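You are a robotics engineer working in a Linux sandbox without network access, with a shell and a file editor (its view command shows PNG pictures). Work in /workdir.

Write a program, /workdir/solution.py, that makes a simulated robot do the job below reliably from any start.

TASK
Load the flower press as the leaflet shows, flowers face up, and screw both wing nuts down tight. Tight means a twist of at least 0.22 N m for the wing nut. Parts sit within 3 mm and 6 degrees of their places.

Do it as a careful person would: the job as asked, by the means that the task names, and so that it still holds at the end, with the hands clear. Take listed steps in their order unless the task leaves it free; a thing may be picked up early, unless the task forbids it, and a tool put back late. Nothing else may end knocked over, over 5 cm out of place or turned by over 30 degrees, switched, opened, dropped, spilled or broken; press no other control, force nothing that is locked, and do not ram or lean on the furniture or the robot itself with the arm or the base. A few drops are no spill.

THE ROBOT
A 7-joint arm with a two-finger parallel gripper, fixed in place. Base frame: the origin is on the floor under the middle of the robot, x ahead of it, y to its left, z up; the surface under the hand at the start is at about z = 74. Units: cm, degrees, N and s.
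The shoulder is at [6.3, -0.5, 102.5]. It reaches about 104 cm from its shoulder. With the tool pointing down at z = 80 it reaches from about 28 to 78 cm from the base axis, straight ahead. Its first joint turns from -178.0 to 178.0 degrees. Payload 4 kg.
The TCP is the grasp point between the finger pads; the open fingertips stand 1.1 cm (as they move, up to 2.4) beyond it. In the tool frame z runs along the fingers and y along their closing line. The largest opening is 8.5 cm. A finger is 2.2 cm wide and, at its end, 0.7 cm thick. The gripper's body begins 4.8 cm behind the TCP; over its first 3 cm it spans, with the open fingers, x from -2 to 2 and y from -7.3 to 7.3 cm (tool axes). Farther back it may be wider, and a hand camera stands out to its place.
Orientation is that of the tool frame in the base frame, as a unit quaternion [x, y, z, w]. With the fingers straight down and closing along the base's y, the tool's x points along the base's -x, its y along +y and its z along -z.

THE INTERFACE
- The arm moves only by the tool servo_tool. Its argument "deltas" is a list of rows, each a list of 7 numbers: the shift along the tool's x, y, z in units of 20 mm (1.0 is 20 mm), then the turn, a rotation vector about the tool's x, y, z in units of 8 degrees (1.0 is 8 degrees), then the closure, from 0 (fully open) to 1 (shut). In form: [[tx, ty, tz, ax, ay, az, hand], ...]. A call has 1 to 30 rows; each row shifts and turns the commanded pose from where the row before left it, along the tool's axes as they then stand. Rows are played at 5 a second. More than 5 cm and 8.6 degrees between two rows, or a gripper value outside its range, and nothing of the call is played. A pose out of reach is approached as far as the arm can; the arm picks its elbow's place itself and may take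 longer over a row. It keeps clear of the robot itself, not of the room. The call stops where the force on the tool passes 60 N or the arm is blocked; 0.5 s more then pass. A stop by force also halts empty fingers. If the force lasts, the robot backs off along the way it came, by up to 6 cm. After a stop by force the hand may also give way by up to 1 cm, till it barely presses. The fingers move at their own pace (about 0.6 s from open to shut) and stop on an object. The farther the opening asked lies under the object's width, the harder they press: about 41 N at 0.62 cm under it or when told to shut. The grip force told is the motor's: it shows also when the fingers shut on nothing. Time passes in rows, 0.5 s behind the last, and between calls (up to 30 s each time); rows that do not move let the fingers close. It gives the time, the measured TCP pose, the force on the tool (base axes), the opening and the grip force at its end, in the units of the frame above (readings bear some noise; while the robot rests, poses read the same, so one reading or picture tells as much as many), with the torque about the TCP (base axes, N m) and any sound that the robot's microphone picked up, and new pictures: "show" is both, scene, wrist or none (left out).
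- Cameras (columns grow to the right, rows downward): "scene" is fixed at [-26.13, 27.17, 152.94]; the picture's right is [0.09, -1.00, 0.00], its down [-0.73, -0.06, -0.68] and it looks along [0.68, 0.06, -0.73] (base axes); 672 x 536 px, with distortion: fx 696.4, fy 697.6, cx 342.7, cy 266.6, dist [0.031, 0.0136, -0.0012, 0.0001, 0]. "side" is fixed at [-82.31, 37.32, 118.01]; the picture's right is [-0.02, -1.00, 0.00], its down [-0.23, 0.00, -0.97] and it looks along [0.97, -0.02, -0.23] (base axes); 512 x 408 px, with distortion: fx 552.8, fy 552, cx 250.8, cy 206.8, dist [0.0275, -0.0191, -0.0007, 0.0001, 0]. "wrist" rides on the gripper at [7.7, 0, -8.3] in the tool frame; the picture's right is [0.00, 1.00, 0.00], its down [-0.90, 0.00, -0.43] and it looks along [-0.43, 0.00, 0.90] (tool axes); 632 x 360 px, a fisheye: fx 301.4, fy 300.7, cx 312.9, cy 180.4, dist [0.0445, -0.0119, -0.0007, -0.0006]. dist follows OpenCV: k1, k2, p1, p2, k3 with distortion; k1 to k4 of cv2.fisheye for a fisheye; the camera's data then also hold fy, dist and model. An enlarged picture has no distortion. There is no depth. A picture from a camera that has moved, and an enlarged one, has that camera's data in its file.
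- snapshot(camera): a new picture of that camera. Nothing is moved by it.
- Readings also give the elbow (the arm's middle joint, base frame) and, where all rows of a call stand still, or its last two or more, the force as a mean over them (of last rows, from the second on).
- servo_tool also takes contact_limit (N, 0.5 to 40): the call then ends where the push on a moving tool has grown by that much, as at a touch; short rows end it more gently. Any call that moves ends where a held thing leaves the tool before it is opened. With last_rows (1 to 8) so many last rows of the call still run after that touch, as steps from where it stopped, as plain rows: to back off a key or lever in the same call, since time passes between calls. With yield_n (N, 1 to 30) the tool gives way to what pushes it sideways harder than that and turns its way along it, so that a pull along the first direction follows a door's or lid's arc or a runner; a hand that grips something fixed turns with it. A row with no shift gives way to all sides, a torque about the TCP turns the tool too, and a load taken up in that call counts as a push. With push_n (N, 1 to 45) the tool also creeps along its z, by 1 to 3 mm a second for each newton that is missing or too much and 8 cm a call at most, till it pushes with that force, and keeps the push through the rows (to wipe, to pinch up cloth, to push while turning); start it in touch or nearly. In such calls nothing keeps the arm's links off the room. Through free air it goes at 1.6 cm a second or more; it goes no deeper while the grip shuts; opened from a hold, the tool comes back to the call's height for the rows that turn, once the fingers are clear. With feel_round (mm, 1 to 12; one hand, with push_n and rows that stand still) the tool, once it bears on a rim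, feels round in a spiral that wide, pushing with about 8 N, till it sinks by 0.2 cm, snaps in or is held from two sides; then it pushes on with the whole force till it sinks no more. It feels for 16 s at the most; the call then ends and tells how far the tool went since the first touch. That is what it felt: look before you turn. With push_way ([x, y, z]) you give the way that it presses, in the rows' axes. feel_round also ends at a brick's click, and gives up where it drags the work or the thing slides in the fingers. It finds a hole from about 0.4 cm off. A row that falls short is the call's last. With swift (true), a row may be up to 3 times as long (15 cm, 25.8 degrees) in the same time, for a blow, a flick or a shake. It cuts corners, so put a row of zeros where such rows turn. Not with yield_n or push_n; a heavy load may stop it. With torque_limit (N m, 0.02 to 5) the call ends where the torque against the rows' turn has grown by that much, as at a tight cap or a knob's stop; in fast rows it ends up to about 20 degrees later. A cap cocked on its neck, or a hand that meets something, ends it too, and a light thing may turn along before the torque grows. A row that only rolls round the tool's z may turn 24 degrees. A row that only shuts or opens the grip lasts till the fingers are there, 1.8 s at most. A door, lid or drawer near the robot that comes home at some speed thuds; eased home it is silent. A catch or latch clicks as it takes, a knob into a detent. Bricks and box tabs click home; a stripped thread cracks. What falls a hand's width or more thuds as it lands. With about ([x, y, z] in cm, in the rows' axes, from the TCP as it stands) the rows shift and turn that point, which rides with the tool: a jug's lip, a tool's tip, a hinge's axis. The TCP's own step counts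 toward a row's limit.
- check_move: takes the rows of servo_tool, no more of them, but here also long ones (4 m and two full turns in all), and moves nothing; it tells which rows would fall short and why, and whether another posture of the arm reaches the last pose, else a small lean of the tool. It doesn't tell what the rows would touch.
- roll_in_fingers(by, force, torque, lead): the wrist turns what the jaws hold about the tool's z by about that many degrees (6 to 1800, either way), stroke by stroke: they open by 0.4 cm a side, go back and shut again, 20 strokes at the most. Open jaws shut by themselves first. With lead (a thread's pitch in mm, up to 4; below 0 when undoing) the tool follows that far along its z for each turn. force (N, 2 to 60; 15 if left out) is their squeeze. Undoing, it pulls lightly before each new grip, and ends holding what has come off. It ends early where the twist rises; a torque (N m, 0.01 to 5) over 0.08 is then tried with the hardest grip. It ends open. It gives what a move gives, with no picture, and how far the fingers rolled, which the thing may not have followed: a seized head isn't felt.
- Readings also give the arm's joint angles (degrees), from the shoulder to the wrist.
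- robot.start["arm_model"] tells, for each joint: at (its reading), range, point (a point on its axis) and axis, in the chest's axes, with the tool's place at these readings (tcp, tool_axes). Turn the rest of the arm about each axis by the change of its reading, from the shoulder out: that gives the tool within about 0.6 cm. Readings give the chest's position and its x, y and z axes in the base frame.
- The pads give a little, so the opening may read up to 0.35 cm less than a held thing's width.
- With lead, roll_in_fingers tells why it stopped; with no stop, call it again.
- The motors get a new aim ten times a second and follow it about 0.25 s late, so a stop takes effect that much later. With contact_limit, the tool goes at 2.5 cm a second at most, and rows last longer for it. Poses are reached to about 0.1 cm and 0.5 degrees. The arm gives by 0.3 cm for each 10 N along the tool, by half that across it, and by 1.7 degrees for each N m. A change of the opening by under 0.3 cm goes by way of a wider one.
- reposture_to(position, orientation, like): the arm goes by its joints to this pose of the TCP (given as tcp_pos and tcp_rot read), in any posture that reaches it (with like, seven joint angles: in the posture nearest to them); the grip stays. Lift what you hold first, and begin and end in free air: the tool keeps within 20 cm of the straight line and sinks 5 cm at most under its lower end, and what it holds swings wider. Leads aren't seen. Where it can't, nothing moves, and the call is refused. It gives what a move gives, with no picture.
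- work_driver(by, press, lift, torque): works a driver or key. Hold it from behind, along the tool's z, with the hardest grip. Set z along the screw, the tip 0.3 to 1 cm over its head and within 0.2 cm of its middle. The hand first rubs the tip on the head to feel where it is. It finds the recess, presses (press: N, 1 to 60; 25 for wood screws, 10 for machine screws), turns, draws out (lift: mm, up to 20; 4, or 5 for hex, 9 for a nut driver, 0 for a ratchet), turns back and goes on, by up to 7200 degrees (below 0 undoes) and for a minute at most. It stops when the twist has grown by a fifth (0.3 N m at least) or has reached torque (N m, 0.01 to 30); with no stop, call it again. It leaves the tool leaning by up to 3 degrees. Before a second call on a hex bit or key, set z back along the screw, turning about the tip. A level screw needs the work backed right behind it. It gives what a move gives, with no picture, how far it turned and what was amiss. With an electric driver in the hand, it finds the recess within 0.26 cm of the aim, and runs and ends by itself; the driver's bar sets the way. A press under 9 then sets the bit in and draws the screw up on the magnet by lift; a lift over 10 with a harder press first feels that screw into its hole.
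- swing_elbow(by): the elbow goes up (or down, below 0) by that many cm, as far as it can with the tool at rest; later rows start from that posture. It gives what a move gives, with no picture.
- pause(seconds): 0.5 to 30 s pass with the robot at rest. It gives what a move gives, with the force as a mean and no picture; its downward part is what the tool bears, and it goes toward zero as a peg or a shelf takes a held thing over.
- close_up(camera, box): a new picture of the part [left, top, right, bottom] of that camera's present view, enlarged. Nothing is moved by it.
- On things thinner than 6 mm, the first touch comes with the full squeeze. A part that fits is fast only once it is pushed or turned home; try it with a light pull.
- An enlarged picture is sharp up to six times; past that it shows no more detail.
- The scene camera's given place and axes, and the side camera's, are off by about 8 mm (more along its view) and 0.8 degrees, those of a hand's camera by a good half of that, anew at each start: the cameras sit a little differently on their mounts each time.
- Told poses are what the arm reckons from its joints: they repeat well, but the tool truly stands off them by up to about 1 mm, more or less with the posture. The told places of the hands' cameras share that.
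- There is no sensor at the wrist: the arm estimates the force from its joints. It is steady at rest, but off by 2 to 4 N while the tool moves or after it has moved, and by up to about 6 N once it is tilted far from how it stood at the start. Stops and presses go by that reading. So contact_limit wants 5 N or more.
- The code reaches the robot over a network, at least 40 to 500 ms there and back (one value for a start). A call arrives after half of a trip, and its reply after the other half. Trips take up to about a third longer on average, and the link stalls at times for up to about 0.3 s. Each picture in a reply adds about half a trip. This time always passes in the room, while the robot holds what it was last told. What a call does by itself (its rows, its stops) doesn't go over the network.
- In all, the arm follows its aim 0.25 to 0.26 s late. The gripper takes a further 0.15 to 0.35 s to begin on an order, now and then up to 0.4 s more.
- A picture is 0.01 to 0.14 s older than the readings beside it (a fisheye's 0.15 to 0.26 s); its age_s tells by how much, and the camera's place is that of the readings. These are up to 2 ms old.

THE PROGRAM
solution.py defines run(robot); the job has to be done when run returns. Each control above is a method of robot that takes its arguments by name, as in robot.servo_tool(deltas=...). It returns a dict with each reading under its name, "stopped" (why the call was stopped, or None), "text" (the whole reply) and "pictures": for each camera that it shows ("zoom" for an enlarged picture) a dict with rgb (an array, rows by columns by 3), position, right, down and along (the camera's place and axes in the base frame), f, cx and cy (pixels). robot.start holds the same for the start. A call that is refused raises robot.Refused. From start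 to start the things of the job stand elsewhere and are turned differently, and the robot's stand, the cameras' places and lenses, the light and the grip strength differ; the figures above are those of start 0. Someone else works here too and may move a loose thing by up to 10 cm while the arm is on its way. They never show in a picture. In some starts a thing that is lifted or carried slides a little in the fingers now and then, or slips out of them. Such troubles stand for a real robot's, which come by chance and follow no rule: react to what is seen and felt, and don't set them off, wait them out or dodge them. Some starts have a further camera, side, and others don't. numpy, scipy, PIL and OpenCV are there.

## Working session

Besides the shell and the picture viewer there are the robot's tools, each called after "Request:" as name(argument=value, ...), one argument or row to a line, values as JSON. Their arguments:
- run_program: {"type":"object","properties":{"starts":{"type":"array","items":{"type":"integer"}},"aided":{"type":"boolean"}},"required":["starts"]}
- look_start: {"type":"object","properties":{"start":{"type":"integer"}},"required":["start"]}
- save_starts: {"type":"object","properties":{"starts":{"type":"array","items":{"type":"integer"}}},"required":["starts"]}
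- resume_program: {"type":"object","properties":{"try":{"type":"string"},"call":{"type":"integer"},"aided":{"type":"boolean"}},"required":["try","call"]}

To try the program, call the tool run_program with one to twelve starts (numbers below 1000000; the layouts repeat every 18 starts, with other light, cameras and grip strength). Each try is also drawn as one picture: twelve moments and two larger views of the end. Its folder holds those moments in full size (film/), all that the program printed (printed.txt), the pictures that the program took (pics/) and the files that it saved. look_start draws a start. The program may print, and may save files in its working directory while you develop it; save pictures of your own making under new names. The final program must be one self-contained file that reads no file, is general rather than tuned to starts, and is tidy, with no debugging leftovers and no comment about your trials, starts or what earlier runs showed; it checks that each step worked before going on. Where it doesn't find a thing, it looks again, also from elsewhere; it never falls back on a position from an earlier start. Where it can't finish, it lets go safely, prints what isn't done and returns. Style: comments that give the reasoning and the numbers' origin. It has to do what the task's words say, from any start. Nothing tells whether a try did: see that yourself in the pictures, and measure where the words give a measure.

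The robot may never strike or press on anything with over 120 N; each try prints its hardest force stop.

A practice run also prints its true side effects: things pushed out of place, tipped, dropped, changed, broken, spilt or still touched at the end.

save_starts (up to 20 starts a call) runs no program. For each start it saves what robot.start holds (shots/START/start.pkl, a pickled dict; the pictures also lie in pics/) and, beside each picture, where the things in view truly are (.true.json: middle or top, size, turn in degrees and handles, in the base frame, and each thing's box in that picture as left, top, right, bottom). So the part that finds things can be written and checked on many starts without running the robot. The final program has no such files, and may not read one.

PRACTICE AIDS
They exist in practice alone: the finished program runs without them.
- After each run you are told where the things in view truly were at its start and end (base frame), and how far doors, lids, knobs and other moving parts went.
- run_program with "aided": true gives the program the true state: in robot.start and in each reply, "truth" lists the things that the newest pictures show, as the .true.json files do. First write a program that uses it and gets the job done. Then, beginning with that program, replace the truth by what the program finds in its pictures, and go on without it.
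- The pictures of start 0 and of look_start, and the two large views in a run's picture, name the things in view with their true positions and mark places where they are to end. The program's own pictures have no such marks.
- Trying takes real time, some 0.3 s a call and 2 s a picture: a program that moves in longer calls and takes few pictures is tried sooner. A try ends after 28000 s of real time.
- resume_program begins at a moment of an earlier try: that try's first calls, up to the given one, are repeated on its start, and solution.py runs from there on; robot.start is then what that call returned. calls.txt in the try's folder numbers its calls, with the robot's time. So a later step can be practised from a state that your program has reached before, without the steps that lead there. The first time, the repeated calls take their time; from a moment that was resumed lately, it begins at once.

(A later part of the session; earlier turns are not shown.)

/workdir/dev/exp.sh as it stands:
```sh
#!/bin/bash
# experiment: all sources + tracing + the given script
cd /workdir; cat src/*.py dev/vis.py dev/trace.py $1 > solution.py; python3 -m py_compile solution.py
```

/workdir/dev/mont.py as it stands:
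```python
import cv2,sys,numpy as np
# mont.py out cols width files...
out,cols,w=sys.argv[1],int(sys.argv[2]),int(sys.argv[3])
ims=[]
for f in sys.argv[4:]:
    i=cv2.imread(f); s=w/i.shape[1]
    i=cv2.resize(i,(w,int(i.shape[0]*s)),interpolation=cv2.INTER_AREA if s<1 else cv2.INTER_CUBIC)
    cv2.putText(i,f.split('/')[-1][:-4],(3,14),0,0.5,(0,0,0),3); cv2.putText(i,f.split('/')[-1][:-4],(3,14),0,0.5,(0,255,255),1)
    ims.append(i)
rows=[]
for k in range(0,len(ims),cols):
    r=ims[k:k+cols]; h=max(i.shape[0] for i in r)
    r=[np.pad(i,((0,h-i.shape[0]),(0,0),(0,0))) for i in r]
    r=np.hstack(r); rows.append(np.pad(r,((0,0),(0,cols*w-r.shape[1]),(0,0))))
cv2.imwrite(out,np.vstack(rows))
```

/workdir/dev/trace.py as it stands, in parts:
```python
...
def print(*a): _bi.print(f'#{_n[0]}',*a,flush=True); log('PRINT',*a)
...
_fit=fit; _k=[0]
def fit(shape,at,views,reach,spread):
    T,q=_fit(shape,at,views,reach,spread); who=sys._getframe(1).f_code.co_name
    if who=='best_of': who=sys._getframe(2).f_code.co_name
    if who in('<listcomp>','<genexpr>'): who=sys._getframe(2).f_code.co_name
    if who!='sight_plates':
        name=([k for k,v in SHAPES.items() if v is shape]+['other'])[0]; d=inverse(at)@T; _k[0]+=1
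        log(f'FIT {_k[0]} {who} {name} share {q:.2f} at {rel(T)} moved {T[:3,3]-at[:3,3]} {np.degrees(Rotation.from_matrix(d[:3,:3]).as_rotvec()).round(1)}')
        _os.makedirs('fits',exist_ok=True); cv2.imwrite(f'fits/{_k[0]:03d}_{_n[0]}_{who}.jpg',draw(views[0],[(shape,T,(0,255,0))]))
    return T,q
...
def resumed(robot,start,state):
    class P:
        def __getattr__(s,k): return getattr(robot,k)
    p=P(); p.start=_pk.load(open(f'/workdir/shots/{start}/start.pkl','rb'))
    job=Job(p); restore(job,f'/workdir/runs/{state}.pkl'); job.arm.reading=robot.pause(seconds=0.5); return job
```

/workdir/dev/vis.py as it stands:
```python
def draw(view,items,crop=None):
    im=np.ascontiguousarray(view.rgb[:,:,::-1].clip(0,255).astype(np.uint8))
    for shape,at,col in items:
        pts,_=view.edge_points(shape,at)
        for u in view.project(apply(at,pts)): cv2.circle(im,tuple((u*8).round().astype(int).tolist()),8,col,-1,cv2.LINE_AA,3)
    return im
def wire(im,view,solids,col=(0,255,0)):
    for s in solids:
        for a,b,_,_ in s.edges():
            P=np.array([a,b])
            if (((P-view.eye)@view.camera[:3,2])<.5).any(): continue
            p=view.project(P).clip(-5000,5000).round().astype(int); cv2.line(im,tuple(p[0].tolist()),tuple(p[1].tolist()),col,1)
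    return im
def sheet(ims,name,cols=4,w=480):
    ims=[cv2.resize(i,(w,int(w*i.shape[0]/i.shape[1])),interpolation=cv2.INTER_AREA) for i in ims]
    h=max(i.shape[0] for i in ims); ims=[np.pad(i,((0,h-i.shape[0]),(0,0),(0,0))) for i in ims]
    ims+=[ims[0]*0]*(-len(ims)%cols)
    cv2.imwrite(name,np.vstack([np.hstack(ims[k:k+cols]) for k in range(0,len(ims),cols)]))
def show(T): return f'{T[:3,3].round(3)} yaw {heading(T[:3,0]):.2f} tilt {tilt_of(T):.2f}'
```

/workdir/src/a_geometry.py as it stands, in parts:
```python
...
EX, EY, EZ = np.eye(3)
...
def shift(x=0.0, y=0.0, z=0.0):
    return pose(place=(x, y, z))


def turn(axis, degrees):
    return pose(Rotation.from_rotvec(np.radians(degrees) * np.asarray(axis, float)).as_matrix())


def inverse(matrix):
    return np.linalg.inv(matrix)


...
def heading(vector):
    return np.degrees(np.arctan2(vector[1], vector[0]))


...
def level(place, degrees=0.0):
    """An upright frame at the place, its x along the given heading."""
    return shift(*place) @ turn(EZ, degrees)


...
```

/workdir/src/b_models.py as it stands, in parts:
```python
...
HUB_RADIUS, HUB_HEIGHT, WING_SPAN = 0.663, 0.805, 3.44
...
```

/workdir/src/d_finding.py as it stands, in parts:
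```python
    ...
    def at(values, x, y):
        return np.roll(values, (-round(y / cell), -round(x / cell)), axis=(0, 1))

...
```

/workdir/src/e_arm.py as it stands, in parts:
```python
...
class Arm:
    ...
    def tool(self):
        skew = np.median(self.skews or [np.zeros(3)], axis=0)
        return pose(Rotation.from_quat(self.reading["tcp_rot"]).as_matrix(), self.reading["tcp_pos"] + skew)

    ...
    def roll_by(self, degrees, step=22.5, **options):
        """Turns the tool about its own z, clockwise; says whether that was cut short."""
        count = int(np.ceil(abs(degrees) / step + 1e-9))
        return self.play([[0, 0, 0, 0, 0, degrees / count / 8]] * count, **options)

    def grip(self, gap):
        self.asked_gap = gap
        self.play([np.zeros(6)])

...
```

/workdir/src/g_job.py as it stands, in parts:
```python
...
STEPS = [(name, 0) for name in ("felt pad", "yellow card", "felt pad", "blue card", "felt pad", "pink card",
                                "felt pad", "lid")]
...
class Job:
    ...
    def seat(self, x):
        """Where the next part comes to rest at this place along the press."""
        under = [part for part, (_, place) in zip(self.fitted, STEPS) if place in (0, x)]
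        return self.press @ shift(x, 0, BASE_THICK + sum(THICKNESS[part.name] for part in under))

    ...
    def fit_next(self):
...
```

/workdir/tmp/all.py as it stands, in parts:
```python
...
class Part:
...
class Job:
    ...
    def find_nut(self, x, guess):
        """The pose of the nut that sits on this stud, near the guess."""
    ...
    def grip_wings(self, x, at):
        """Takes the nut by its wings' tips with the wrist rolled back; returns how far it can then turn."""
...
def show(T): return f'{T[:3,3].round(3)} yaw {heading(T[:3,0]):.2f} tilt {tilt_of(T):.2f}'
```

```bash
cd /workdir && python3 - <<'E'
s=open('dev/trace.py').read()
a=s.index("    T,q=_fit(shape,at,views,reach,spread); who"); b=s.index("    if who!='sight_plates'")
s=s[:a]+'''    T,q=_fit(shape,at,views,reach,spread); fr=sys._getframe(1)
    while fr.f_code.co_name in ('best_of','<listcomp>','<genexpr>'): fr=fr.f_back
    who=fr.f_code.co_name
'''+s[b:]
open('dev/trace.py','w').write(s)
E
cat > dev/e4.py <<'E'
def _run(robot):
    job=resumed(robot,4,'007_start4/state_264'); arm=job.arm
    job.fitted=[]
    for name,x in STEPS[:9]: job.fitted.append(Part(name,job.seat(x)))
    for p in job.loose: p.at=level(p.at[:3,3],heading(p.at[:3,0]))
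    for k in range(4): job.fit_next()
    r=robot.close_up(camera='wrist',box=[200,50,430,280]); print(r.get('truth'))
E
dev/exp.sh dev/e4.py
```

```text
(no output)
```

Request:
resume_program(
  try="007_start4",
  call=264,
  aided=true,
)

```text
start 4: the program ran to its end; ended at 614 s after 121 calls; force stops 0; side effects: none; picture: runs/010_start4/film.png
truly, at the start (base frame, cm): felt pad middle [17.8, 39.0, 76.2], turned -45.0 degrees; yellow flower card middle [55.3, 12.9, 76.1], turned -45.0 degrees; felt pad middle [23.5, 44.7, 76.2], turned -45.0 degrees; blue flower card middle [49.6, 7.2, 76.1], turned -45.0 degrees; felt pad middle [29.1, 50.3, 76.2], turned -45.0 degrees; pink flower card middle [61.0, 18.5, 76.1], turned -45.0 degrees; felt pad middle [34.8, 56.0, 76.2], turned -45.0 degrees; press lid middle [66.6, 24.2, 76.5], turned -45.0 degrees; rubber buffer middle [57.4, 36.6, 75.6], turned -126.0 degrees; washer middle [37.6, 31.0, 76.2], turned 135.0 degrees; rubber buffer middle [52.5, 37.5, 75.6], turned 160.0 degrees; washer middle [41.6, 27.0, 76.2], turned 135.0 degrees; wing nut middle [34.9, 40.6, 76.1], turned -51.0 degrees; wing nut middle [25.6, 27.2, 76.1], turned 89.0 degrees
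truly, at the end (base frame, cm): felt pad middle [46.4, 35.7, 78.8], turned -46.0 degrees; yellow flower card middle [46.3, 35.7, 77.1], turned -46.0 degrees; felt pad middle [46.3, 35.7, 78.1], turned -46.0 degrees; blue flower card middle [46.3, 35.7, 77.8], turned -46.0 degrees; felt pad middle [46.3, 35.8, 76.8], turned -46.0 degrees; pink flower card middle [46.3, 35.7, 78.5], turned -46.0 degrees; felt pad middle [46.3, 35.8, 77.5], turned -46.0 degrees; press lid middle [46.3, 35.7, 79.5], turned -45.0 degrees; rubber buffer middle [50.5, 31.6, 80.4], turned -118.0 degrees; washer middle [42.2, 40.0, 80.9], turned 129.0 degrees; rubber buffer middle [42.2, 40.0, 80.4], turned 157.0 degrees; washer middle [50.4, 31.6, 80.9], turned 130.0 degrees; wing nut middle [42.2, 40.0, 82.3], turned -130.0 degrees; wing nut middle [25.6, 27.2, 76.1], turned 89.0 degrees; press base middle [46.3, 35.7, 78.5], turned -46.0 degrees; press board middle [49.9, 39.2, 75.1], turned -45.0 degrees
#86 NUT 0 [-5.944 -0.001  6.392] yaw -33.66 tilt 0.35
#112 NUT 3 [-5.921 -0.057  6.206] yaw 93.59 tilt 0.21
#119 NUT end 3 [-5.966 -0.033  6.198] yaw -85.46 tilt 0.31
#121 [{'name': 'felt pad', 'centre': [46.4, 35.7, 78.8], 'size': [15.0, 5.0, 0.4], 'yaw': -46.0, 'tilt': 0, 'foot_top_z': [78.6, 79.0]}, {'name': 'yellow flower card', 'centre': [46.3, 35.7, 77.1], 'size': [15.0, 5.0, 0.3], 'yaw': -46.0, 'tilt': 0, 'foot_top_z': [77.0, 77.3]}, {'name': 'felt pad', 'centre': [46.3, 35.7, 78.1], 'size': [15.0, 5.0, 0.4], 'yaw': -46.0, 'tilt': 0, 'foot_top_z': [77.9, 78.3]}, {'name': 'blue flower card', 'centre': [46.3, 35.7, 77.8], 'size': [15.0, 5.0, 0.3], 'yaw': -46.0, 'tilt': 0, 'foot_top_z': [77.7, 78.0]}, {'name': 'felt pad', 'centre': [46.3, 35.8, 76.8], 'size': [15.0, 5.0, 0.4], 'yaw':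 -46.0, 'tilt': 0, 'foot_top_z': [76.6, 77.0]}, {'name': 'pink flower card', 'centre': [46.3, 35.7, 78.5], 'size': [15.0, 5.0, 0.3], 'yaw': -46.0, 'tilt': 0, 'foot_top_z': [78.3, 78.6]}, {'name': 'felt pad', 'centre': [46.3, 35.8, 77.5], 'size': [15.0, 5.0, 0.4], 'yaw': -46.0, 'tilt': 0, 'foot_top_z': [77.3, 77.7]}, {'name': 'press lid', 'centre': [46.3, 35.7, 79.5], 'size': [15.0, 5.0, 1.0], 'yaw': -45.0, 'tilt': 0, 'foot_top_z': [79.0, 80.0]}, {'name': 'rubber buffer', 'centre': [50.5, 31.6, 80.4], 'size': [1.9, 1.9, 0.8], 'yaw': -118.0, 'tilt': 0, 'foot_top_z': [80.0, 80.8]}, {'name': 'washer', 'centre': [42.2, 40.0, 80.9], 'size': [1.9, 1.9, 0.2], 'yaw': 129.0, 'tilt': 0, 'foot_top_z': [80.8, 81.0]}, {'name': 'rubber buffer', 'centre': [42.2, 40.0, 80.4], 'size': [1.9, 1.9, 0.8], 'yaw': 157.0, 'tilt': 0, 'foot_top_z': [80.0, 80.8]}, {'name': 'washer', 'centre': [50.4, 31.6, 80.9], 'size': [1.9, 1.9, 0.2], 'yaw': 130.0, 'tilt': 0, 'foot_top_z': [80.8, 81.0]}, {'name': 'wing nut', 'centre': [42.2, 40.0, 82.3], 'size': [3.4, 1.3, 1.8], 'yaw': -130.0, 'tilt': 0, 'foot_top_z': [81.4, 83.2]}, {'name': 'wing nut', 'centre': [25.6, 27.2, 76.1], 'size': [3.4, 1.3, 1.8], 'yaw': 89.0, 'tilt': 0, 'foot_top_z': [75.2, 77.0]}, {'name': 'press base', 'centre': [46.3, 35.7, 78.5], 'size': [15.0, 5.0, 6.7], 'yaw': -46.0, 'tilt': 0, 'foot_top_z': [75.2, 81.9]}, {'name': 'press board', 'centre': [49.9, 39.2, 75.1], 'size': [70.0, 53.0, 2.3], 'yaw': -45.0, 'tilt': 0, 'foot_top_z': [74.0, 76.3]}]
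#121 end cpu 7
```

```bash
cd /workdir && cat > dev/tt.sh <<'E'
#!/bin/bash
# compact trace: tt.sh run from to
sed -n "/#$2 /,/#$3 /p" /workdir/runs/$1/trace.txt | sed -e "s/\['mean force: /m/; s/\]'\]/]/; s/'contact_limit': /cl/; s/, /,/g; s/^   //; s/  */ /g" | cut -c1-${4:-210}
E
chmod +x dev/tt.sh; grep -v '^   #' runs/010_start4/trace.txt | cut -c1-170; dev/tt.sh 010_start4 72 121
```

```text
>> fit_next cpu 0
>> take cpu 0
GRASP buffer w 1.91 open 3.01 tool [7.153 8.506 2.762] yaw 40.19 tilt 180.00 roll 40 in hand [0.    0.    2.509] yaw -165.00 tilt 180.00 next 0.0
FIT 1 take buffer share 0.97 at [7.122 8.466 0.056] yaw -154.81 tilt 0.03 moved [-0.05  -0.006 -0.197] [-0.  0.  0.]
>> thread_on 5.9 cpu 1
FIT 2 look_in_hand buffer share 0.96 at [ 5.658 -0.204  8.808] yaw -144.69 tilt 0.37 moved [-0.064 -0.047  0.081] [ 0.5 -0.3 -0. ]
FIT 3 sight_stud other share 0.78 at [ 5.906 -0.01   0.04 ] yaw 0.36 tilt 0.00 moved [-0.011 -0.007  0.   ] [ 0.  0. -0.]
FIT 4 look_in_hand buffer share 0.87 at [ 5.95  -0.073  5.753] yaw -139.40 tilt 0.31 moved [ 0.031 -0.01   0.003] [0.  0.2 0. ]
>> check_seated buffer 5.9 cpu 2
FIT 5 check_seated buffer share 0.83 at [5.906 0.016 4.821] yaw 0.36 tilt 0.16 moved [ 0.018  0.018 -0.029] [-0.1  0.2  0. ]
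>> fit_next cpu 2
>> take cpu 2
GRASP washer w 1.91 open 3.01 tool [-2.84  -9.553  3.094] yaw 45.00 tilt 180.00 roll 45 in hand [0.    0.    2.159] yaw 45.00 tilt 180.00 next 0.0
FIT 6 take washer share 1.00 at [-2.833 -9.556  0.946] yaw -0.00 tilt 0.18 moved [ 0.003 -0.007  0.011] [ 0.   0.2 -0. ]
>> thread_on -5.9 cpu 3
FIT 7 look_in_hand washer share 0.95 at [-6.03  -0.318  8.702] yaw -134.83 tilt 0.72 moved [ 0.039 -0.044 -0.004] [ 0.8 -0.2 -0. ]
FIT 8 sight_stud other share 0.77 at [-5.88   0.012  0.04 ] yaw 0.36 tilt 0.00 moved [ 0.014 -0.005  0.   ] [ 0.  0. -0.]
FIT 9 look_in_hand washer share 0.77 at [-5.878  0.     5.928] yaw -139.64 tilt 0.59 moved [ 0.019  0.028 -0.042] [ 0.1 -0.2 -0. ]
FIT 10 look_in_hand washer share 0.77 at [-5.874  0.003  5.934] yaw -139.64 tilt 0.60 moved [-0.174  0.042 -0.237] [ 0.1 -0.1  0. ]
FIT 11 look_in_hand washer share 0.77 at [-5.887 -0.007  5.913] yaw -139.66 tilt 0.60 moved [0.325 0.007 0.39 ] [ 0.1 11.6 -0. ]
FIT 12 look_in_hand washer share 0.77 at [-5.855  0.017  5.962] yaw -139.70 tilt 0.70 moved [-1.028  0.105 -1.264] [  0.1 -11.9  -0.1]
FIT 13 look_in_hand washer share 0.77 at [-5.892 -0.011  5.906] yaw -139.32 tilt 0.65 moved [0.414 0.001 0.529] [ 0.2 23.5  0.3]
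FIT 14 look_in_hand washer share 0.40 at [-7.092 -0.957  6.145] yaw -139.56 tilt 26.84 moved [-0.47   0.121 -0.548] [-2.6  2.5 -0.1]
FIT 15 look_in_hand washer share 0.30 at [-6.442 -0.429  4.771] yaw -138.73 tilt 23.73 moved [ 0.074  0.07  -0.243] [ 0.  59.4  0.8]
FIT 16 look_in_hand washer share 0.37 at [-6.783 -0.708  6.557] yaw -139.19 tilt 27.52 moved [-0.575  0.115 -0.598] [-2.2 -8.8  0. ]
FIT 17 look_in_hand washer share 0.50 at [-5.935 -0.037  5.996] yaw -137.41 tilt 68.94 moved [ 0.556 -0.002  0.748] [ -2.1 -21.2   0.9]
FIT 18 look_in_hand washer share 0.42 at [-5.876 -0.135  4.233] yaw -139.06 tilt 48.82 moved [ 0.028 -0.062  0.082] [-1.7  0.5  0. ]
FIT 19 look_in_hand washer share 0.57 at [-5.818  0.043  6.19 ] yaw -138.90 tilt 70.79 moved [ 0.422 -0.009  0.545] [ -2.8 -11.1   0.4]
FIT 20 look_in_hand washer share 0.26 at [-5.846 -0.092  4.449] yaw -139.35 tilt 53.10 moved [-0.073 -0.044 -0.095] [ 0.1 -7.2 -0.2]
FIT 21 look_in_hand washer share 0.66 at [-5.988 -0.087  6.034] yaw -140.72 tilt 75.94 moved [0.133 0.024 0.154] [-2.8 -4.2  0.1]
FIT 22 look_in_hand washer share 0.49 at [-6.815 -0.841  6.293] yaw -138.11 tilt 73.15 moved [-0.068 -0.001 -0.047] [-0.1  0.9  0. ]
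>> check_seated washer -5.9 cpu 4
FIT 23 check_seated washer share 0.83 at [-5.904 -0.016  5.64 ] yaw 0.37 tilt 0.06 moved [-0.036 -0.003 -0.01 ] [-0.1 -0.   0. ]
>> fit_next cpu 4
>> take cpu 4
GRASP washer w 1.91 open 3.01 tool [ 2.794 -9.58   3.099] yaw 45.00 tilt 180.00 roll 37 in hand [0.    0.    2.159] yaw 45.00 tilt 180.00 next 0.0
FIT 24 take washer share 1.00 at [ 2.781 -9.558  0.912] yaw 0.00 tilt 0.15 moved [ 0.007  0.025 -0.028] [ 0.   0.1 -0. ]
>> thread_on 5.9 cpu 4
FIT 25 look_in_hand washer share 0.95 at [ 5.704 -0.268  8.748] yaw -134.49 tilt 1.46 moved [ 0.019 -0.048  0.036] [ 1.5 -0.2 -0. ]
FIT 26 sight_stud other share 0.77 at [ 5.932 -0.008  0.04 ] yaw 0.36 tilt 0.00 moved [-0.016  0.01   0.   ] [ 0.  0. -0.]
FIT 27 look_in_hand washer share 0.79 at [ 5.973 -0.001  6.046] yaw -139.98 tilt 0.08 moved [ 0.004  0.001 -0.036] [ 0.  -0.2 -0. ]
FIT 28 look_in_hand washer share 0.79 at [ 5.965 -0.006  6.035] yaw -139.98 tilt 0.17 moved [ 0.194 -0.016  0.254] [ 0.  -0.3 -0. ]
FIT 29 look_in_hand washer share 0.62 at [6.11  0.097 6.183] yaw -139.89 tilt 4.97 moved [ 0.371 -0.046  0.47 ] [0.1 6.9 0.1]
FIT 30 look_in_hand washer share 0.40 at [ 5.436 -0.413  4.399] yaw -139.65 tilt 18.38 moved [-0.008  0.03  -0.106] [0.6 6.2 0.3]
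FIT 31 look_in_hand washer share 0.80 at [ 5.937 -0.026  5.993] yaw -139.67 tilt 0.57 moved [ 0.626 -0.052  0.827] [ 0.1 23.3  0.3]
FIT 32 look_in_hand washer share 0.23 at [ 5.889 -0.008  4.093] yaw -140.04 tilt 20.39 moved [-0.399  0.084 -0.598] [ 0.6 -3.8 -0. ]
FIT 33 look_in_hand washer share 0.33 at [ 5.559 -0.291  5.165] yaw -140.14 tilt 33.02 moved [0.44  0.004 0.28 ] [ 0.4 68.9 -0.4]
FIT 34 look_in_hand washer share 0.44 at [6.375 0.289 4.857] yaw -140.03 tilt 35.24 moved [-0.008 -0.036  0.042] [ 0.8 -0.9 -0. ]
FIT 35 look_in_hand washer share 0.43 at [ 5.433 -0.421  5.311] yaw -137.35 tilt 60.57 moved [ 0.307 -0.002  0.425] [ -0.9 -12.7   1.2]
FIT 36 look_in_hand washer share 0.30 at [6.113 0.191 4.766] yaw -140.15 tilt 51.37 moved [0.346 0.025 0.502] [-2.9  3.1  0. ]
FIT 37 look_in_hand washer share 0.59 at [6.015 0.025 6.278] yaw -137.44 tilt 71.14 moved [ 0.592 -0.06   0.757] [ -3.4 -11.2   0.4]
FIT 38 look_in_hand washer share 0.46 at [6.511 0.418 5.318] yaw -139.98 tilt 62.15 moved [ 0.114 -0.035  0.153] [1.1 2.  0. ]
FIT 39 look_in_hand washer share 0.68 at [ 5.867 -0.083  6.164] yaw -138.93 tilt 76.73 moved [ 0.346 -0.025  0.454] [-3.5 -4.9  0. ]
FIT 40 look_in_hand washer share 0.49 at [ 6.018 -0.     4.823] yaw -140.87 tilt 67.49 moved [ 0.115 -0.039  0.191] [ 3.7 -4.7 -0.1]
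>> check_seated washer 5.9 cpu 5
FIT 41 check_seated washer share 0.78 at [5.878 0.035 5.693] yaw 0.36 tilt 0.10 moved [-0.007  0.068  0.043] [ 0.1  0.  -0. ]
>> fit_next cpu 5
>> take cpu 5
GRASP wing nut w 1.33 open 2.43 tool [-11.568  -4.716   2.43 ] yaw -6.03 tilt 180.00 roll 106 in hand [-0.    0.    2.57] yaw 0.00 tilt 180.00 next 0.0
FIT 42 take wing nut share 0.94 at [-11.567  -4.657   0.048] yaw -5.86 tilt 0.65 moved [0.043 0.041 0.188] [0.2 0.6 0.2]
>> thread_on -5.9 cpu 6
FIT 43 look_in_hand wing nut share 0.91 at [-5.787  0.215  8.876] yaw -112.23 tilt 1.38 moved [-0.008  0.054 -0.021] [0.4 0.7 0. ]
FIT 44 sight_stud other share 0.88 at [-5.973  0.012  0.04 ] yaw 0.36 tilt 0.00 moved [-0.028 -0.008  0.   ] [ 0.  0. -0.]
>> screw_down -5.9 cpu 6
FIT 45 find_nut wing nut share 0.92 at [-6.017  0.011  6.432] yaw -33.29 tilt 0.35 moved [-0.032  0.031  0.021] [ 0.3 -0.1  0.4]
PRINT NUT 0 [-5.944 -0.001  6.392] yaw -33.66 tilt 0.35
FIT 46 find_nut wing nut share 0.87 at [-5.994 -0.045  6.246] yaw 93.95 tilt 0.21 moved [-0.056 -0.026 -0.056] [ 0.2 -0.  -2.4]
PRINT NUT 3 [-5.921 -0.057  6.206] yaw 93.59 tilt 0.21
FIT 47 find_nut wing nut share 0.87 at [-6.039 -0.021  6.238] yaw -85.10 tilt 0.31 moved [-0.07   0.023 -0.058] [-0.3  0.1 -1.5]
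PRINT NUT end 3 [-5.966 -0.033  6.198] yaw -85.46 tilt 0.31
PRINT [{'name': 'felt pad', 'centre': [46.4, 35.7, 78.8], 'size': [15.0, 5.0, 0.4], 'yaw': -46.0, 'tilt': 0, 'foot_top_z': [78.6, 79.0]}, {'name': 'yellow flower card', '
PRINT end cpu 7
#72 look r=2.8526332610638296
FIT 42 take wing nut share 0.94 at [-11.567 -4.657 0.048] yaw -5.86 tilt 0.65 moved [0.043 0.041 0.188] [0.2 0.6 0.2]
#73 t523.7 follow n=11 {cl7} p[35.02,40.59,77.95] F[0.4,2.2,-0.1] T[-0.43,0.08,0.21] gap 2.47 0.1 j[56,96,-54,59,-62] m[0.58,2.14,0.25]
#74 t524.9 settle n=3 p[34.92,40.56,77.84] F[0.2,1.8,-0.6] T[-0.29,0.09,0.18] gap 2.47 0.1 j[56,97,-54,58,-62] m[0.1,1.92,-0.7]
#75 t526.1 settle n=3 p[35.02,40.58,77.83] F[0.4,2.0,-0.6] T[-0.36,0.1,0.19] gap 2.47 0.0 j[56,96,-54,59,-62] m[0.28,1.84,-0.7]
#76 t527.3 grip n=1 p[35.05,40.59,77.84] F[-0.2,3.3,-1.0] T[-0.52,0.0,0.09] gap 1.33 10.4 j[56,96,-53,60,-63] m[-0.09,2.17,-0.72]
#77 t529.5 follow n=8 p[35.0,40.51,80.78] F[-0.7,0.3,-0.5] T[-0.1,-0.08,0.11] gap 1.33 10.5 j[58,95,-50,62,-65] m[-0.89,0.4,-0.56]
>> thread_on -5.9 cpu 6
#78 t536.4 follow n=30 p[41.52,39.93,86.65] F[-2.0,-0.1,-1.0] T[-0.08,-0.31,0.06] gap 1.33 10.6 j[7,84,-5,57,123] 
#79 t538.6 follow n=8 p[42.5,39.81,86.69] F[-1.5,1.5,-1.7] T[-0.34,-0.28,0.12] gap 1.33 10.8 j[-2,82,2,57,154] m[-1.35,1.53,-1.75]
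#80 look r=3.4
FIT 43 look_in_hand wing nut share 0.91 at [-5.787 0.215 8.876] yaw -112.23 tilt 1.38 moved [-0.008 0.054 -0.021] [0.4 0.7 0. ]
FIT 44 sight_stud other share 0.88 at [-5.973 0.012 0.04 ] yaw 0.36 tilt 0.00 moved [-0.028 -0.008 0. ] [ 0. 0. -0.]
#81 t540.5 follow n=5 p[42.27,39.87,84.89] F[-0.9,0.8,0.8] T[-0.23,-0.18,0.05] gap 1.33 10.2 j[-3,82,1,56,154] m[-0.53,0.89,0.63]
>> screw_down -5.9 cpu 6
#82 t542.7 follow n=8 {cl5} p[42.29,39.82,84.39] F[-1.1,0.6,-0.4] T[-0.28,-0.12,0.15] gap 1.33 10.9 j[-3,82,1,56,154] m[-1.01,0.85,-0.23]
#83 t549.6 follow n=30 {'rest': 0,'push_n': 6} p[42.27,39.93,83.9] F[-1.8,-0.1,7.2] T[-0.33,0.0,0.1] gap 1.22 9.3 j[51,84,-40,65,-55] 
#84 t552.5 follow n=11 {'rest': 0,'push_n': 6} p[42.29,39.92,83.86] F[-1.8,-2.4,5.8] T[-0.02,-0.01,0.06] gap 1.22 9.0 j[62,83,-50,72,-112] m[-1.8,-2.18,5.31]
#85 t554.1 grip n=1 p[42.28,39.92,83.87] F[0.2,-0.3,-1.4] T[-0.05,0.02,0.08] gap 4.6 0.1 j[62,83,-50,72,-112] m[-0.01,-0.5,-1.26]
#86 look r=3
FIT 45 find_nut wing nut share 0.92 at [-6.017 0.011 6.432] yaw -33.29 tilt 0.35 moved [-0.032 0.031 0.021] [ 0.3 -0.1 0.4]
PRINT NUT 0 [-5.944 -0.001 6.392] yaw -33.66 tilt 0.35
#87 t559.1 roll_by n=14 p[42.37,39.87,83.51] F[-1.4,0.5,-0.4] T[-0.3,-0.22,0.03] gap 4.6 0.1 j[-64,80,55,74,106] 
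#88 t560.5 follow n=4 p[42.18,39.89,84.46] F[-0.1,1.4,-0.1] T[-0.22,0.04,0.02] gap 4.6 0.1 j[-64,82,54,73,105] m[0.12,1.4,-0.11]
#89 t561.7 settle n=3 p[42.28,39.91,84.46] F[-0.9,1.8,-0.2] T[-0.35,-0.09,0.0] gap 4.6 0.0 j[-64,81,54,73,106] m[-0.86,1.73,-0.17]
#90 t562.9 settle n=3 p[42.2,39.83,84.48] F[0.0,2.6,-0.9] T[-0.48,0.02,0.04] gap 4.6 0.1 j[-64,82,54,72,105] m[-0.13,2.22,-0.53]
#91 t564.1 settle n=3 p[42.21,39.84,84.49] F[-0.1,2.3,-0.9] T[-0.46,0.0,0.1] gap 4.6 0.0 j[-64,82,54,72,105] m[-0.07,2.38,-0.95]
#92 t565.3 settle n=3 p[42.3,39.94,84.49] F[-1.1,2.3,-1.9] T[-0.47,-0.09,0.11] gap 4.6 0.1 j[-64,82,54,73,105] m[-0.83,2.35,-2.01]
#93 t566.5 settle n=3 p[42.2,39.89,84.47] F[0.6,2.8,-1.7] T[-0.48,0.11,0.13] gap 4.6 0.0 j[-64,82,54,72,105] m[0.44,2.54,-1.85]
#94 t567.7 settle n=3 p[42.2,39.89,84.47] F[0.1,3.0,-1.5] T[-0.54,0.03,0.15] gap 4.6 0.0 j[-64,82,54,72,105] m[0.34,2.97,-1.36]
#95 t568.9 grip n=1 p[42.23,39.89,84.5] F[0.4,2.6,-1.1] T[-0.42,0.13,0.17] gap 3.46 16.1 j[-64,82,54,73,105] m[0.38,2.54,-1.36]
#96 t572.6 roll_by n=11 {'torque_limit': 0.15} p[42.24,39.89,84.49] F[0.3,1.3,0.6] T[-0.27,0.09,0.08] gap 3.46 16.3 j[59,84,-48,70,-54] 
#97 t573.9 screw_down n=3 p[42.25,39.85,84.47] F[-0.8,1.3,0.3] T[-0.27,0.05,-0.01] gap 3.46 15.8 j[59,85,-48,69,-54] m[-0.59,1.33,0.19]
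#98 t575.0 grip n=1 p[42.25,39.84,84.48] F[-0.2,0.7,0.4] T[-0.14,0.0,-0.01] gap 4.52 0.1 j[59,85,-48,69,-54] m[-0.39,0.94,0.28]
#99 t577.9 roll_by n=9 p[42.28,39.85,84.53] F[0.2,0.0,0.0] T[-0.04,0.05,0.0] gap 4.52 0.1 j[-66,82,56,74,51] 
#100 t579.3 follow n=4 p[42.22,39.88,84.38] F[0.4,-0.3,-0.1] T[0.02,0.04,0.09] gap 4.52 0.0 j[-66,82,56,74,51] m[0.67,-0.42,-0.07]
#101 t580.7 grip n=1 p[42.22,39.88,84.39] F[0.4,-0.4,-0.1] T[0.02,0.06,0.12] gap 3.46 16.2 j[-66,82,56,74,51] m[0.43,-0.38,-0.04]
#102 t583.5 roll_by n=9 {'torque_limit': 0.15} p[42.23,39.85,84.39] F[0.0,-0.6,0.0] T[-0.15,-0.08,0.06] gap 3.46 16.3 j[59,85,-48,69,-54] 
#103 t584.8 screw_down n=3 p[42.24,39.86,84.39] F[-0.8,-0.3,-0.1] T[-0.12,-0.13,0.08] gap 3.46 16.6 j[59,85,-48,69,-55] m[-0.6,-0.49,-0.07]
#104 t586.0 grip n=1 p[42.24,39.86,84.4] F[-0.7,0.5,0.0] T[-0.16,-0.1,0.11] gap 4.52 0.0 j[59,84,-48,69,-55] m[-0.72,0.13,0.01]
#105 t588.8 roll_by n=9 p[42.31,39.87,84.36] F[-0.6,1.5,-0.6] T[-0.3,-0.14,-0.02] gap 4.52 0.2 j[-66,82,56,74,50] 
#106 t590.2 follow n=4 p[42.15,39.88,84.36] F[0.4,1.2,-1.1] T[-0.2,0.06,0.07] gap 4.52 0.0 j[-66,82,56,74,50] m[0.27,1.17,-1.16]
#107 t591.4 settle n=3 p[42.25,39.89,84.35] F[-0.2,1.0,0.0] T[-0.15,-0.06,0.04] gap 4.52 0.0 j[-66,82,56,74,51] m[-0.31,0.99,-0.1]
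#108 t592.6 grip n=1 p[42.22,39.86,84.37] F[0.1,0.7,-1.0] T[-0.17,0.09,0.11] gap 3.46 16.1 j[-66,82,56,74,51] m[-0.13,0.96,-0.19]
#109 t595.4 roll_by n=9 {'torque_limit': 0.15} p[42.24,39.96,84.38] F[0.3,0.2,0.6] T[0.07,0.12,0.09] gap 3.46 16.3 j[59,84,-48,70,-54] 
#110 t596.5 screw_down n=3 p[42.23,39.89,84.36] F[-0.2,0.7,0.3] T[0.01,0.04,0.11] gap 3.46 16.2 j[59,85,-48,69,-54] m[0.08,0.73,0.19]
#111 t597.7 grip n=1 p[42.25,39.86,84.38] F[0.5,0.2,1.0] T[-0.08,0.15,0.1] gap 4.52 0.0 j[59,85,-48,69,-54] m[0.23,0.2,0.29]
#112 look r=3
FIT 46 find_nut wing nut share 0.87 at [-5.994 -0.045 6.246] yaw 93.95 tilt 0.21 moved [-0.056 -0.026 -0.056] [ 0.2 -0. -2.4]
PRINT NUT 3 [-5.921 -0.057 6.206] yaw 93.59 tilt 0.21
#113 t601.0 roll_by n=9 p[42.28,39.85,84.35] F[0.4,1.5,-1.7] T[-0.23,0.03,0.03] gap 4.52 0.0 j[-52,82,44,66,59] 
#114 t602.4 follow n=4 p[42.23,39.85,84.33] F[0.5,0.9,-2.0] T[-0.14,0.05,-0.01] gap 4.52 0.0 j[-52,82,44,66,59] m[0.64,1.01,-1.8]
#115 t603.6 grip n=1 p[42.23,39.84,84.33] F[0.7,0.7,-1.7] T[-0.14,0.09,-0.03] gap 3.46 16.1 j[-52,82,44,66,59] m[0.56,0.77,-1.76]
#116 t609.1 roll_by n=9 {'torque_limit': 0.15} p[42.25,39.89,84.31] F[0.2,-0.4,-0.5] T[-0.06,0.02,0.02] gap 3.46 15.8 j[55,85,-45,67,-55] stopped in row 9: the torque grew by the amount asked; the commanded pos
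#117 t610.3 screw_down n=3 p[42.25,39.89,84.31] F[0.0,-0.3,-0.6] T[-0.06,0.03,0.03] gap 3.46 16.2 j[55,85,-45,67,-55] m[0.03,-0.33,-0.64]
#118 t611.8 grip n=1 p[42.25,39.89,84.31] F[0.3,0.8,-0.8] T[-0.2,0.1,-0.01] gap 4.52 0.0 j[55,85,-45,67,-55] m[0.17,0.34,-0.75]
#119 look r=3
FIT 47 find_nut wing nut share 0.87 at [-6.039 -0.021 6.238] yaw -85.10 tilt 0.31 moved [-0.07 0.023 -0.058] [-0.3 0.1 -1.5]
PRINT NUT end 3 [-5.966 -0.033 6.198] yaw -85.46 tilt 0.31
#120 t613.4 follow n=4 p[42.25,39.87,88.34] F[-0.3,0.9,-0.1] T[-0.17,-0.12,-0.03] gap 4.52 0.2 j[56,82,-42,71,-57] m[-0.49,0.95,0.6]
PRINT [{'name': 'felt pad','centre': [46.4,35.7,78.8],'size': [15.0,5.0,0.4],'yaw': -46.0,'tilt': 0,'foot_top_z': [78.6,79.0]},{'name': 'yellow flower card','centre': [46.3,35.7,77.1],'size': [15.0,5.0,0.3],'ya
PRINT end cpu 7
```

```bash
cd /workdir && tail -5 runs/010_start4/calls.txt; ls runs/010_start4/*.pkl; grep -v '^   #' runs/010_start4/trace.txt | grep -c FIT; python3 dev/mont.py tmp/m.png 3 500 runs/010_start4/fits/04[3567]* runs/010_start4/fits/009* runs/010_start4/fits/004*
cat > dev/e5.py <<'E'
def _run(robot):
    job=resumed(robot,4,'010_start4/state_69'); arm=job.arm; arm.asked_gap=WING_SPAN+1.1
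    job.press=job.press@shift(-0.09,0,0); x=-5.9
    at=job.press@shift(x,0,6.2)@turn(EZ,-85.5)
    def T():
        v=[]
        for _ in range(2):
            arm.reading=robot.pause(seconds=.5); v.append(arm.reading['torque'][2])
        return np.mean(v)
    for stroke in range(16):
        at=job.find_nut(x,at); print('NUT',stroke,show(inverse(job.press)@at))
        ih=job.grip_wings(x,at); arm.grip(0); out=[f'{T():.2f} |']
        for k in range(4):
            stop=arm.roll_by(45,torque_limit=1.5); out.append(f"{arm.reading['torque'][2]:.2f}")
            if 'sound' in arm.reading['text'] or 'crack' in arm.reading['text']: print(arm.reading['text'][-300:])
            if stop: break
        t1=T(); g=arm.gap,arm.reading['grip_force'],arm.reading['contact_force']; at=shift(z=-.05)@arm.tool@ih; arm.grip(WING_SPAN+1.1); t2=T()
        print(*out,f'| held {t1:.2f} open {t2:.2f} diff {t1-t2:.2f}',g,stop)
        if stop: break
    at=job.find_nut(x,at); print('NUT',stroke,show(inverse(job.press)@at))
E
dev/exp.sh dev/e5.py
```

```text
381 610.3 s servo_tool
382 611.8 s servo_tool
383 611.9 s close_up
384 613.4 s servo_tool
385 613.5 s close_up
runs/010_start4/state_1.pkl
runs/010_start4/state_20.pkl
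runs/010_start4/state_48.pkl
runs/010_start4/state_69.pkl
47
```

View /workdir/tmp/m.png

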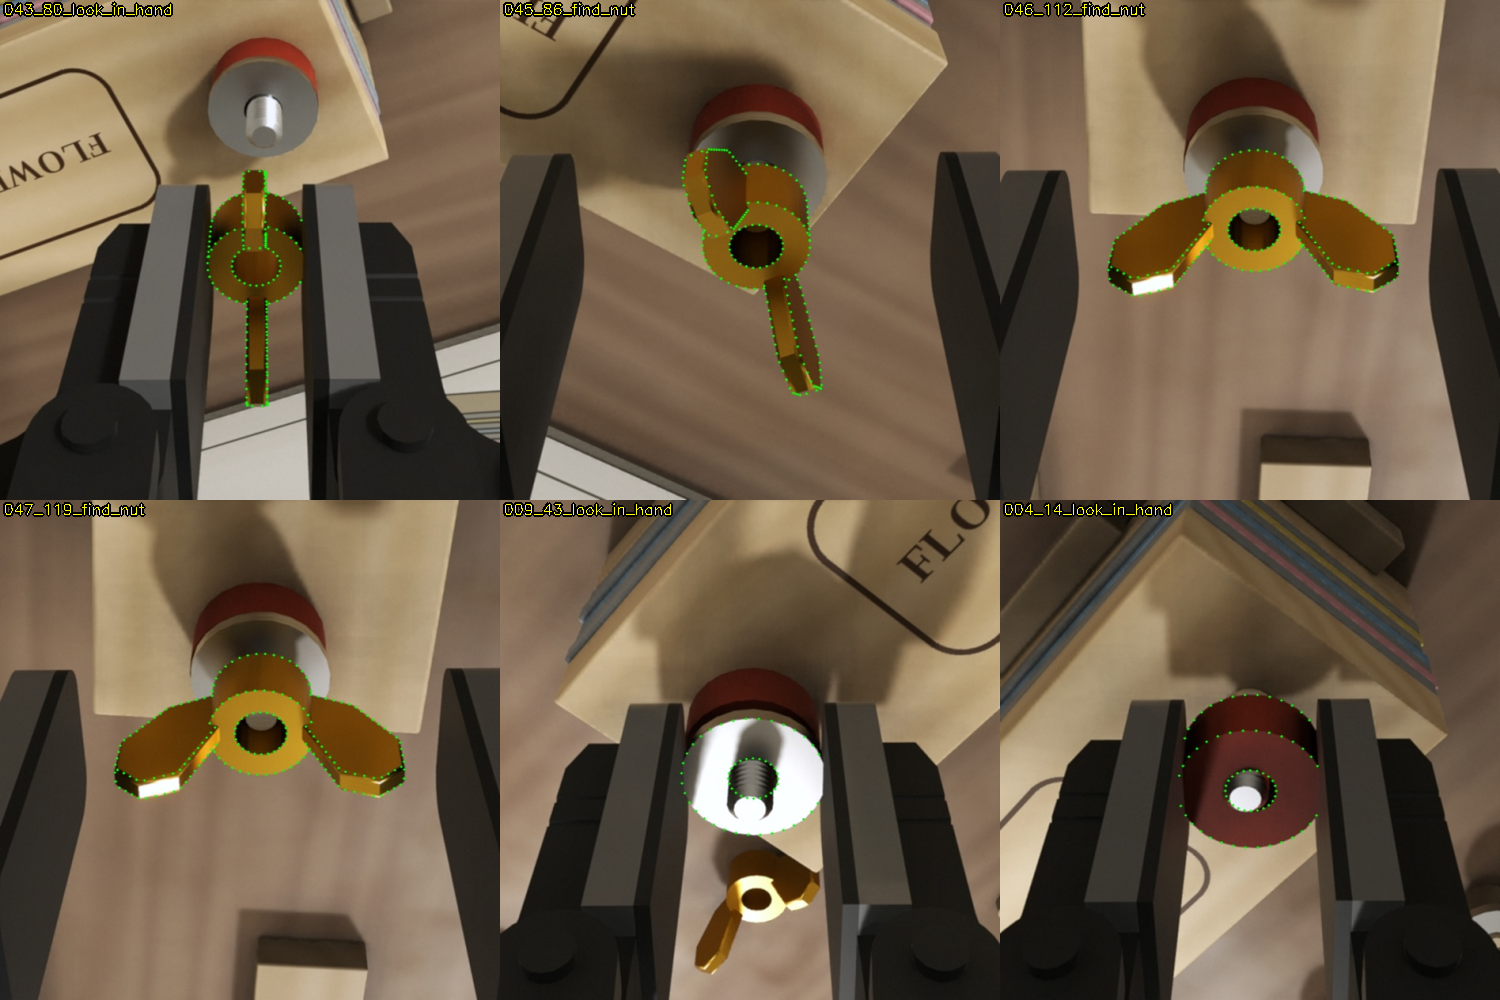

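Request:
resume_program(
  try="010_start4",
  call=383,
)

```text
start 4: the program crashed; ended at 771 s after 130 calls; force stops 0; side effects: none; picture: runs/011_start4/film.png
truly, at the start (base frame, cm): felt pad middle [17.8, 39.0, 76.2], turned -45.0 degrees; yellow flower card middle [55.3, 12.9, 76.1], turned -45.0 degrees; felt pad middle [23.5, 44.7, 76.2], turned -45.0 degrees; blue flower card middle [49.6, 7.2, 76.1], turned -45.0 degrees; felt pad middle [29.1, 50.3, 76.2], turned -45.0 degrees; pink flower card middle [61.0, 18.5, 76.1], turned -45.0 degrees; felt pad middle [34.8, 56.0, 76.2], turned -45.0 degrees; press lid middle [66.6, 24.2, 76.5], turned -45.0 degrees; rubber buffer middle [57.4, 36.6, 75.6], turned -126.0 degrees; washer middle [37.6, 31.0, 76.2], turned 135.0 degrees; rubber buffer middle [52.5, 37.5, 75.6], turned 160.0 degrees; washer middle [41.6, 27.0, 76.2], turned 135.0 degrees; wing nut middle [34.9, 40.6, 76.1], turned -51.0 degrees; wing nut middle [25.6, 27.2, 76.1], turned 89.0 degrees
truly, at the end (base frame, cm): felt pad middle [46.3, 35.7, 78.9], turned -45.0 degrees; yellow flower card middle [46.3, 35.6, 77.1], turned -45.0 degrees; felt pad middle [46.3, 35.6, 78.2], turned -45.0 degrees; blue flower card middle [46.3, 35.6, 77.8], turned -45.0 degrees; felt pad middle [46.3, 35.7, 76.8], turned -45.0 degrees; pink flower card middle [46.3, 35.6, 78.5], turned -45.0 degrees; felt pad middle [46.3, 35.7, 77.5], turned -45.0 degrees; press lid middle [46.3, 35.6, 79.6], turned -45.0 degrees; rubber buffer middle [50.5, 31.5, 80.5], turned -117.0 degrees; washer middle [42.1, 39.9, 81.0], turned 129.0 degrees; rubber buffer middle [42.2, 39.9, 80.5], turned 157.0 degrees; washer middle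 [50.4, 31.5, 81.0], turned 130.0 degrees; wing nut middle [42.1, 39.8, 82.0], turned 165.0 degrees; wing nut middle [25.6, 27.2, 76.1], turned 89.0 degrees; press base middle [46.3, 35.7, 78.5], turned -45.0 degrees; press board middle [49.9, 39.2, 75.1], turned -45.0 degrees
#2 NUT 0 [-5.971  0.07   6.196] yaw -85.41 tilt 0.34
#19 0.03 | -0.06 0.08 -0.06 0.06 | held 0.05 open 0.08 diff -0.03 (3.46, 20.5, [-0.4, 2.8, -2.3]) False
#20 NUT 1 [-5.898 -0.057  6.093] yaw 94.77 tilt 0.27
#35 0.06 | -0.03 -0.04 0.06 0.02 | held 0.00 open 0.03 diff -0.02 (3.46, 20.5, [0.7, 1.0, -0.1]) False
#36 NUT 2 [-5.99 -0.02  6.09] yaw -84.64 tilt 0.33
#56 0.00 | -0.03 0.09 0.11 -0.07 | held -0.04 open 0.03 diff -0.06 (3.46, 20.1, [-2.3, 2.7, -0.8]) False
#57 NUT 3 [-5.889 -0.008  5.979] yaw 95.57 tilt 0.25
#74 0.04 | 0.03 0.03 0.01 0.06 | held 0.06 open 0.06 diff 0.00 (3.46, 20.7, [-0.1, 0.8, -0.5]) False
#75 NUT 4 [-5.964 -0.025  5.981] yaw -84.16 tilt 0.27
#96 0.01 | -0.08 0.00 0.12 -0.15 | held -0.12 open -0.07 diff -0.05 (3.46, 20.8, [-0.9, 0.6, -0.5]) False
#97 NUT 5 [-5.887 -0.034  5.897] yaw 96.10 tilt 0.40
#113 0.04 | -0.05 0.17 -0.03 0.04 | held 0.02 open 0.01 diff 0.01 (3.46, 20.4, [-1.0, 1.5, -1.2]) False
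#114 NUT 6 [-5.967 -0.072  5.868] yaw -83.35 tilt 0.67
#129 -0.08 | 0.25 -0.05 -0.01 0.24 | held 0.12 open -0.08 diff 0.21 (1.25, 20.9, [1.5, 2.5, 0.2]) False
#130 end cpu 1
Traceback (most recent call last):
  File "solution.py", line 1610, in run
    try: _run(_trace(robot))
         ~~~~^^^^^^^^^^^^^^^
  File "solution.py", line 1628, in _run
    at=job.find_nut(x,at); print('NUT',stroke,show(inverse(job.press)@at))
  File "solution.py", line 1450, in find_nut
    raise Setback("the wing nut does not sit square on its stud")
<run_path>.Setback: the wing nut does not sit square on its stud
```

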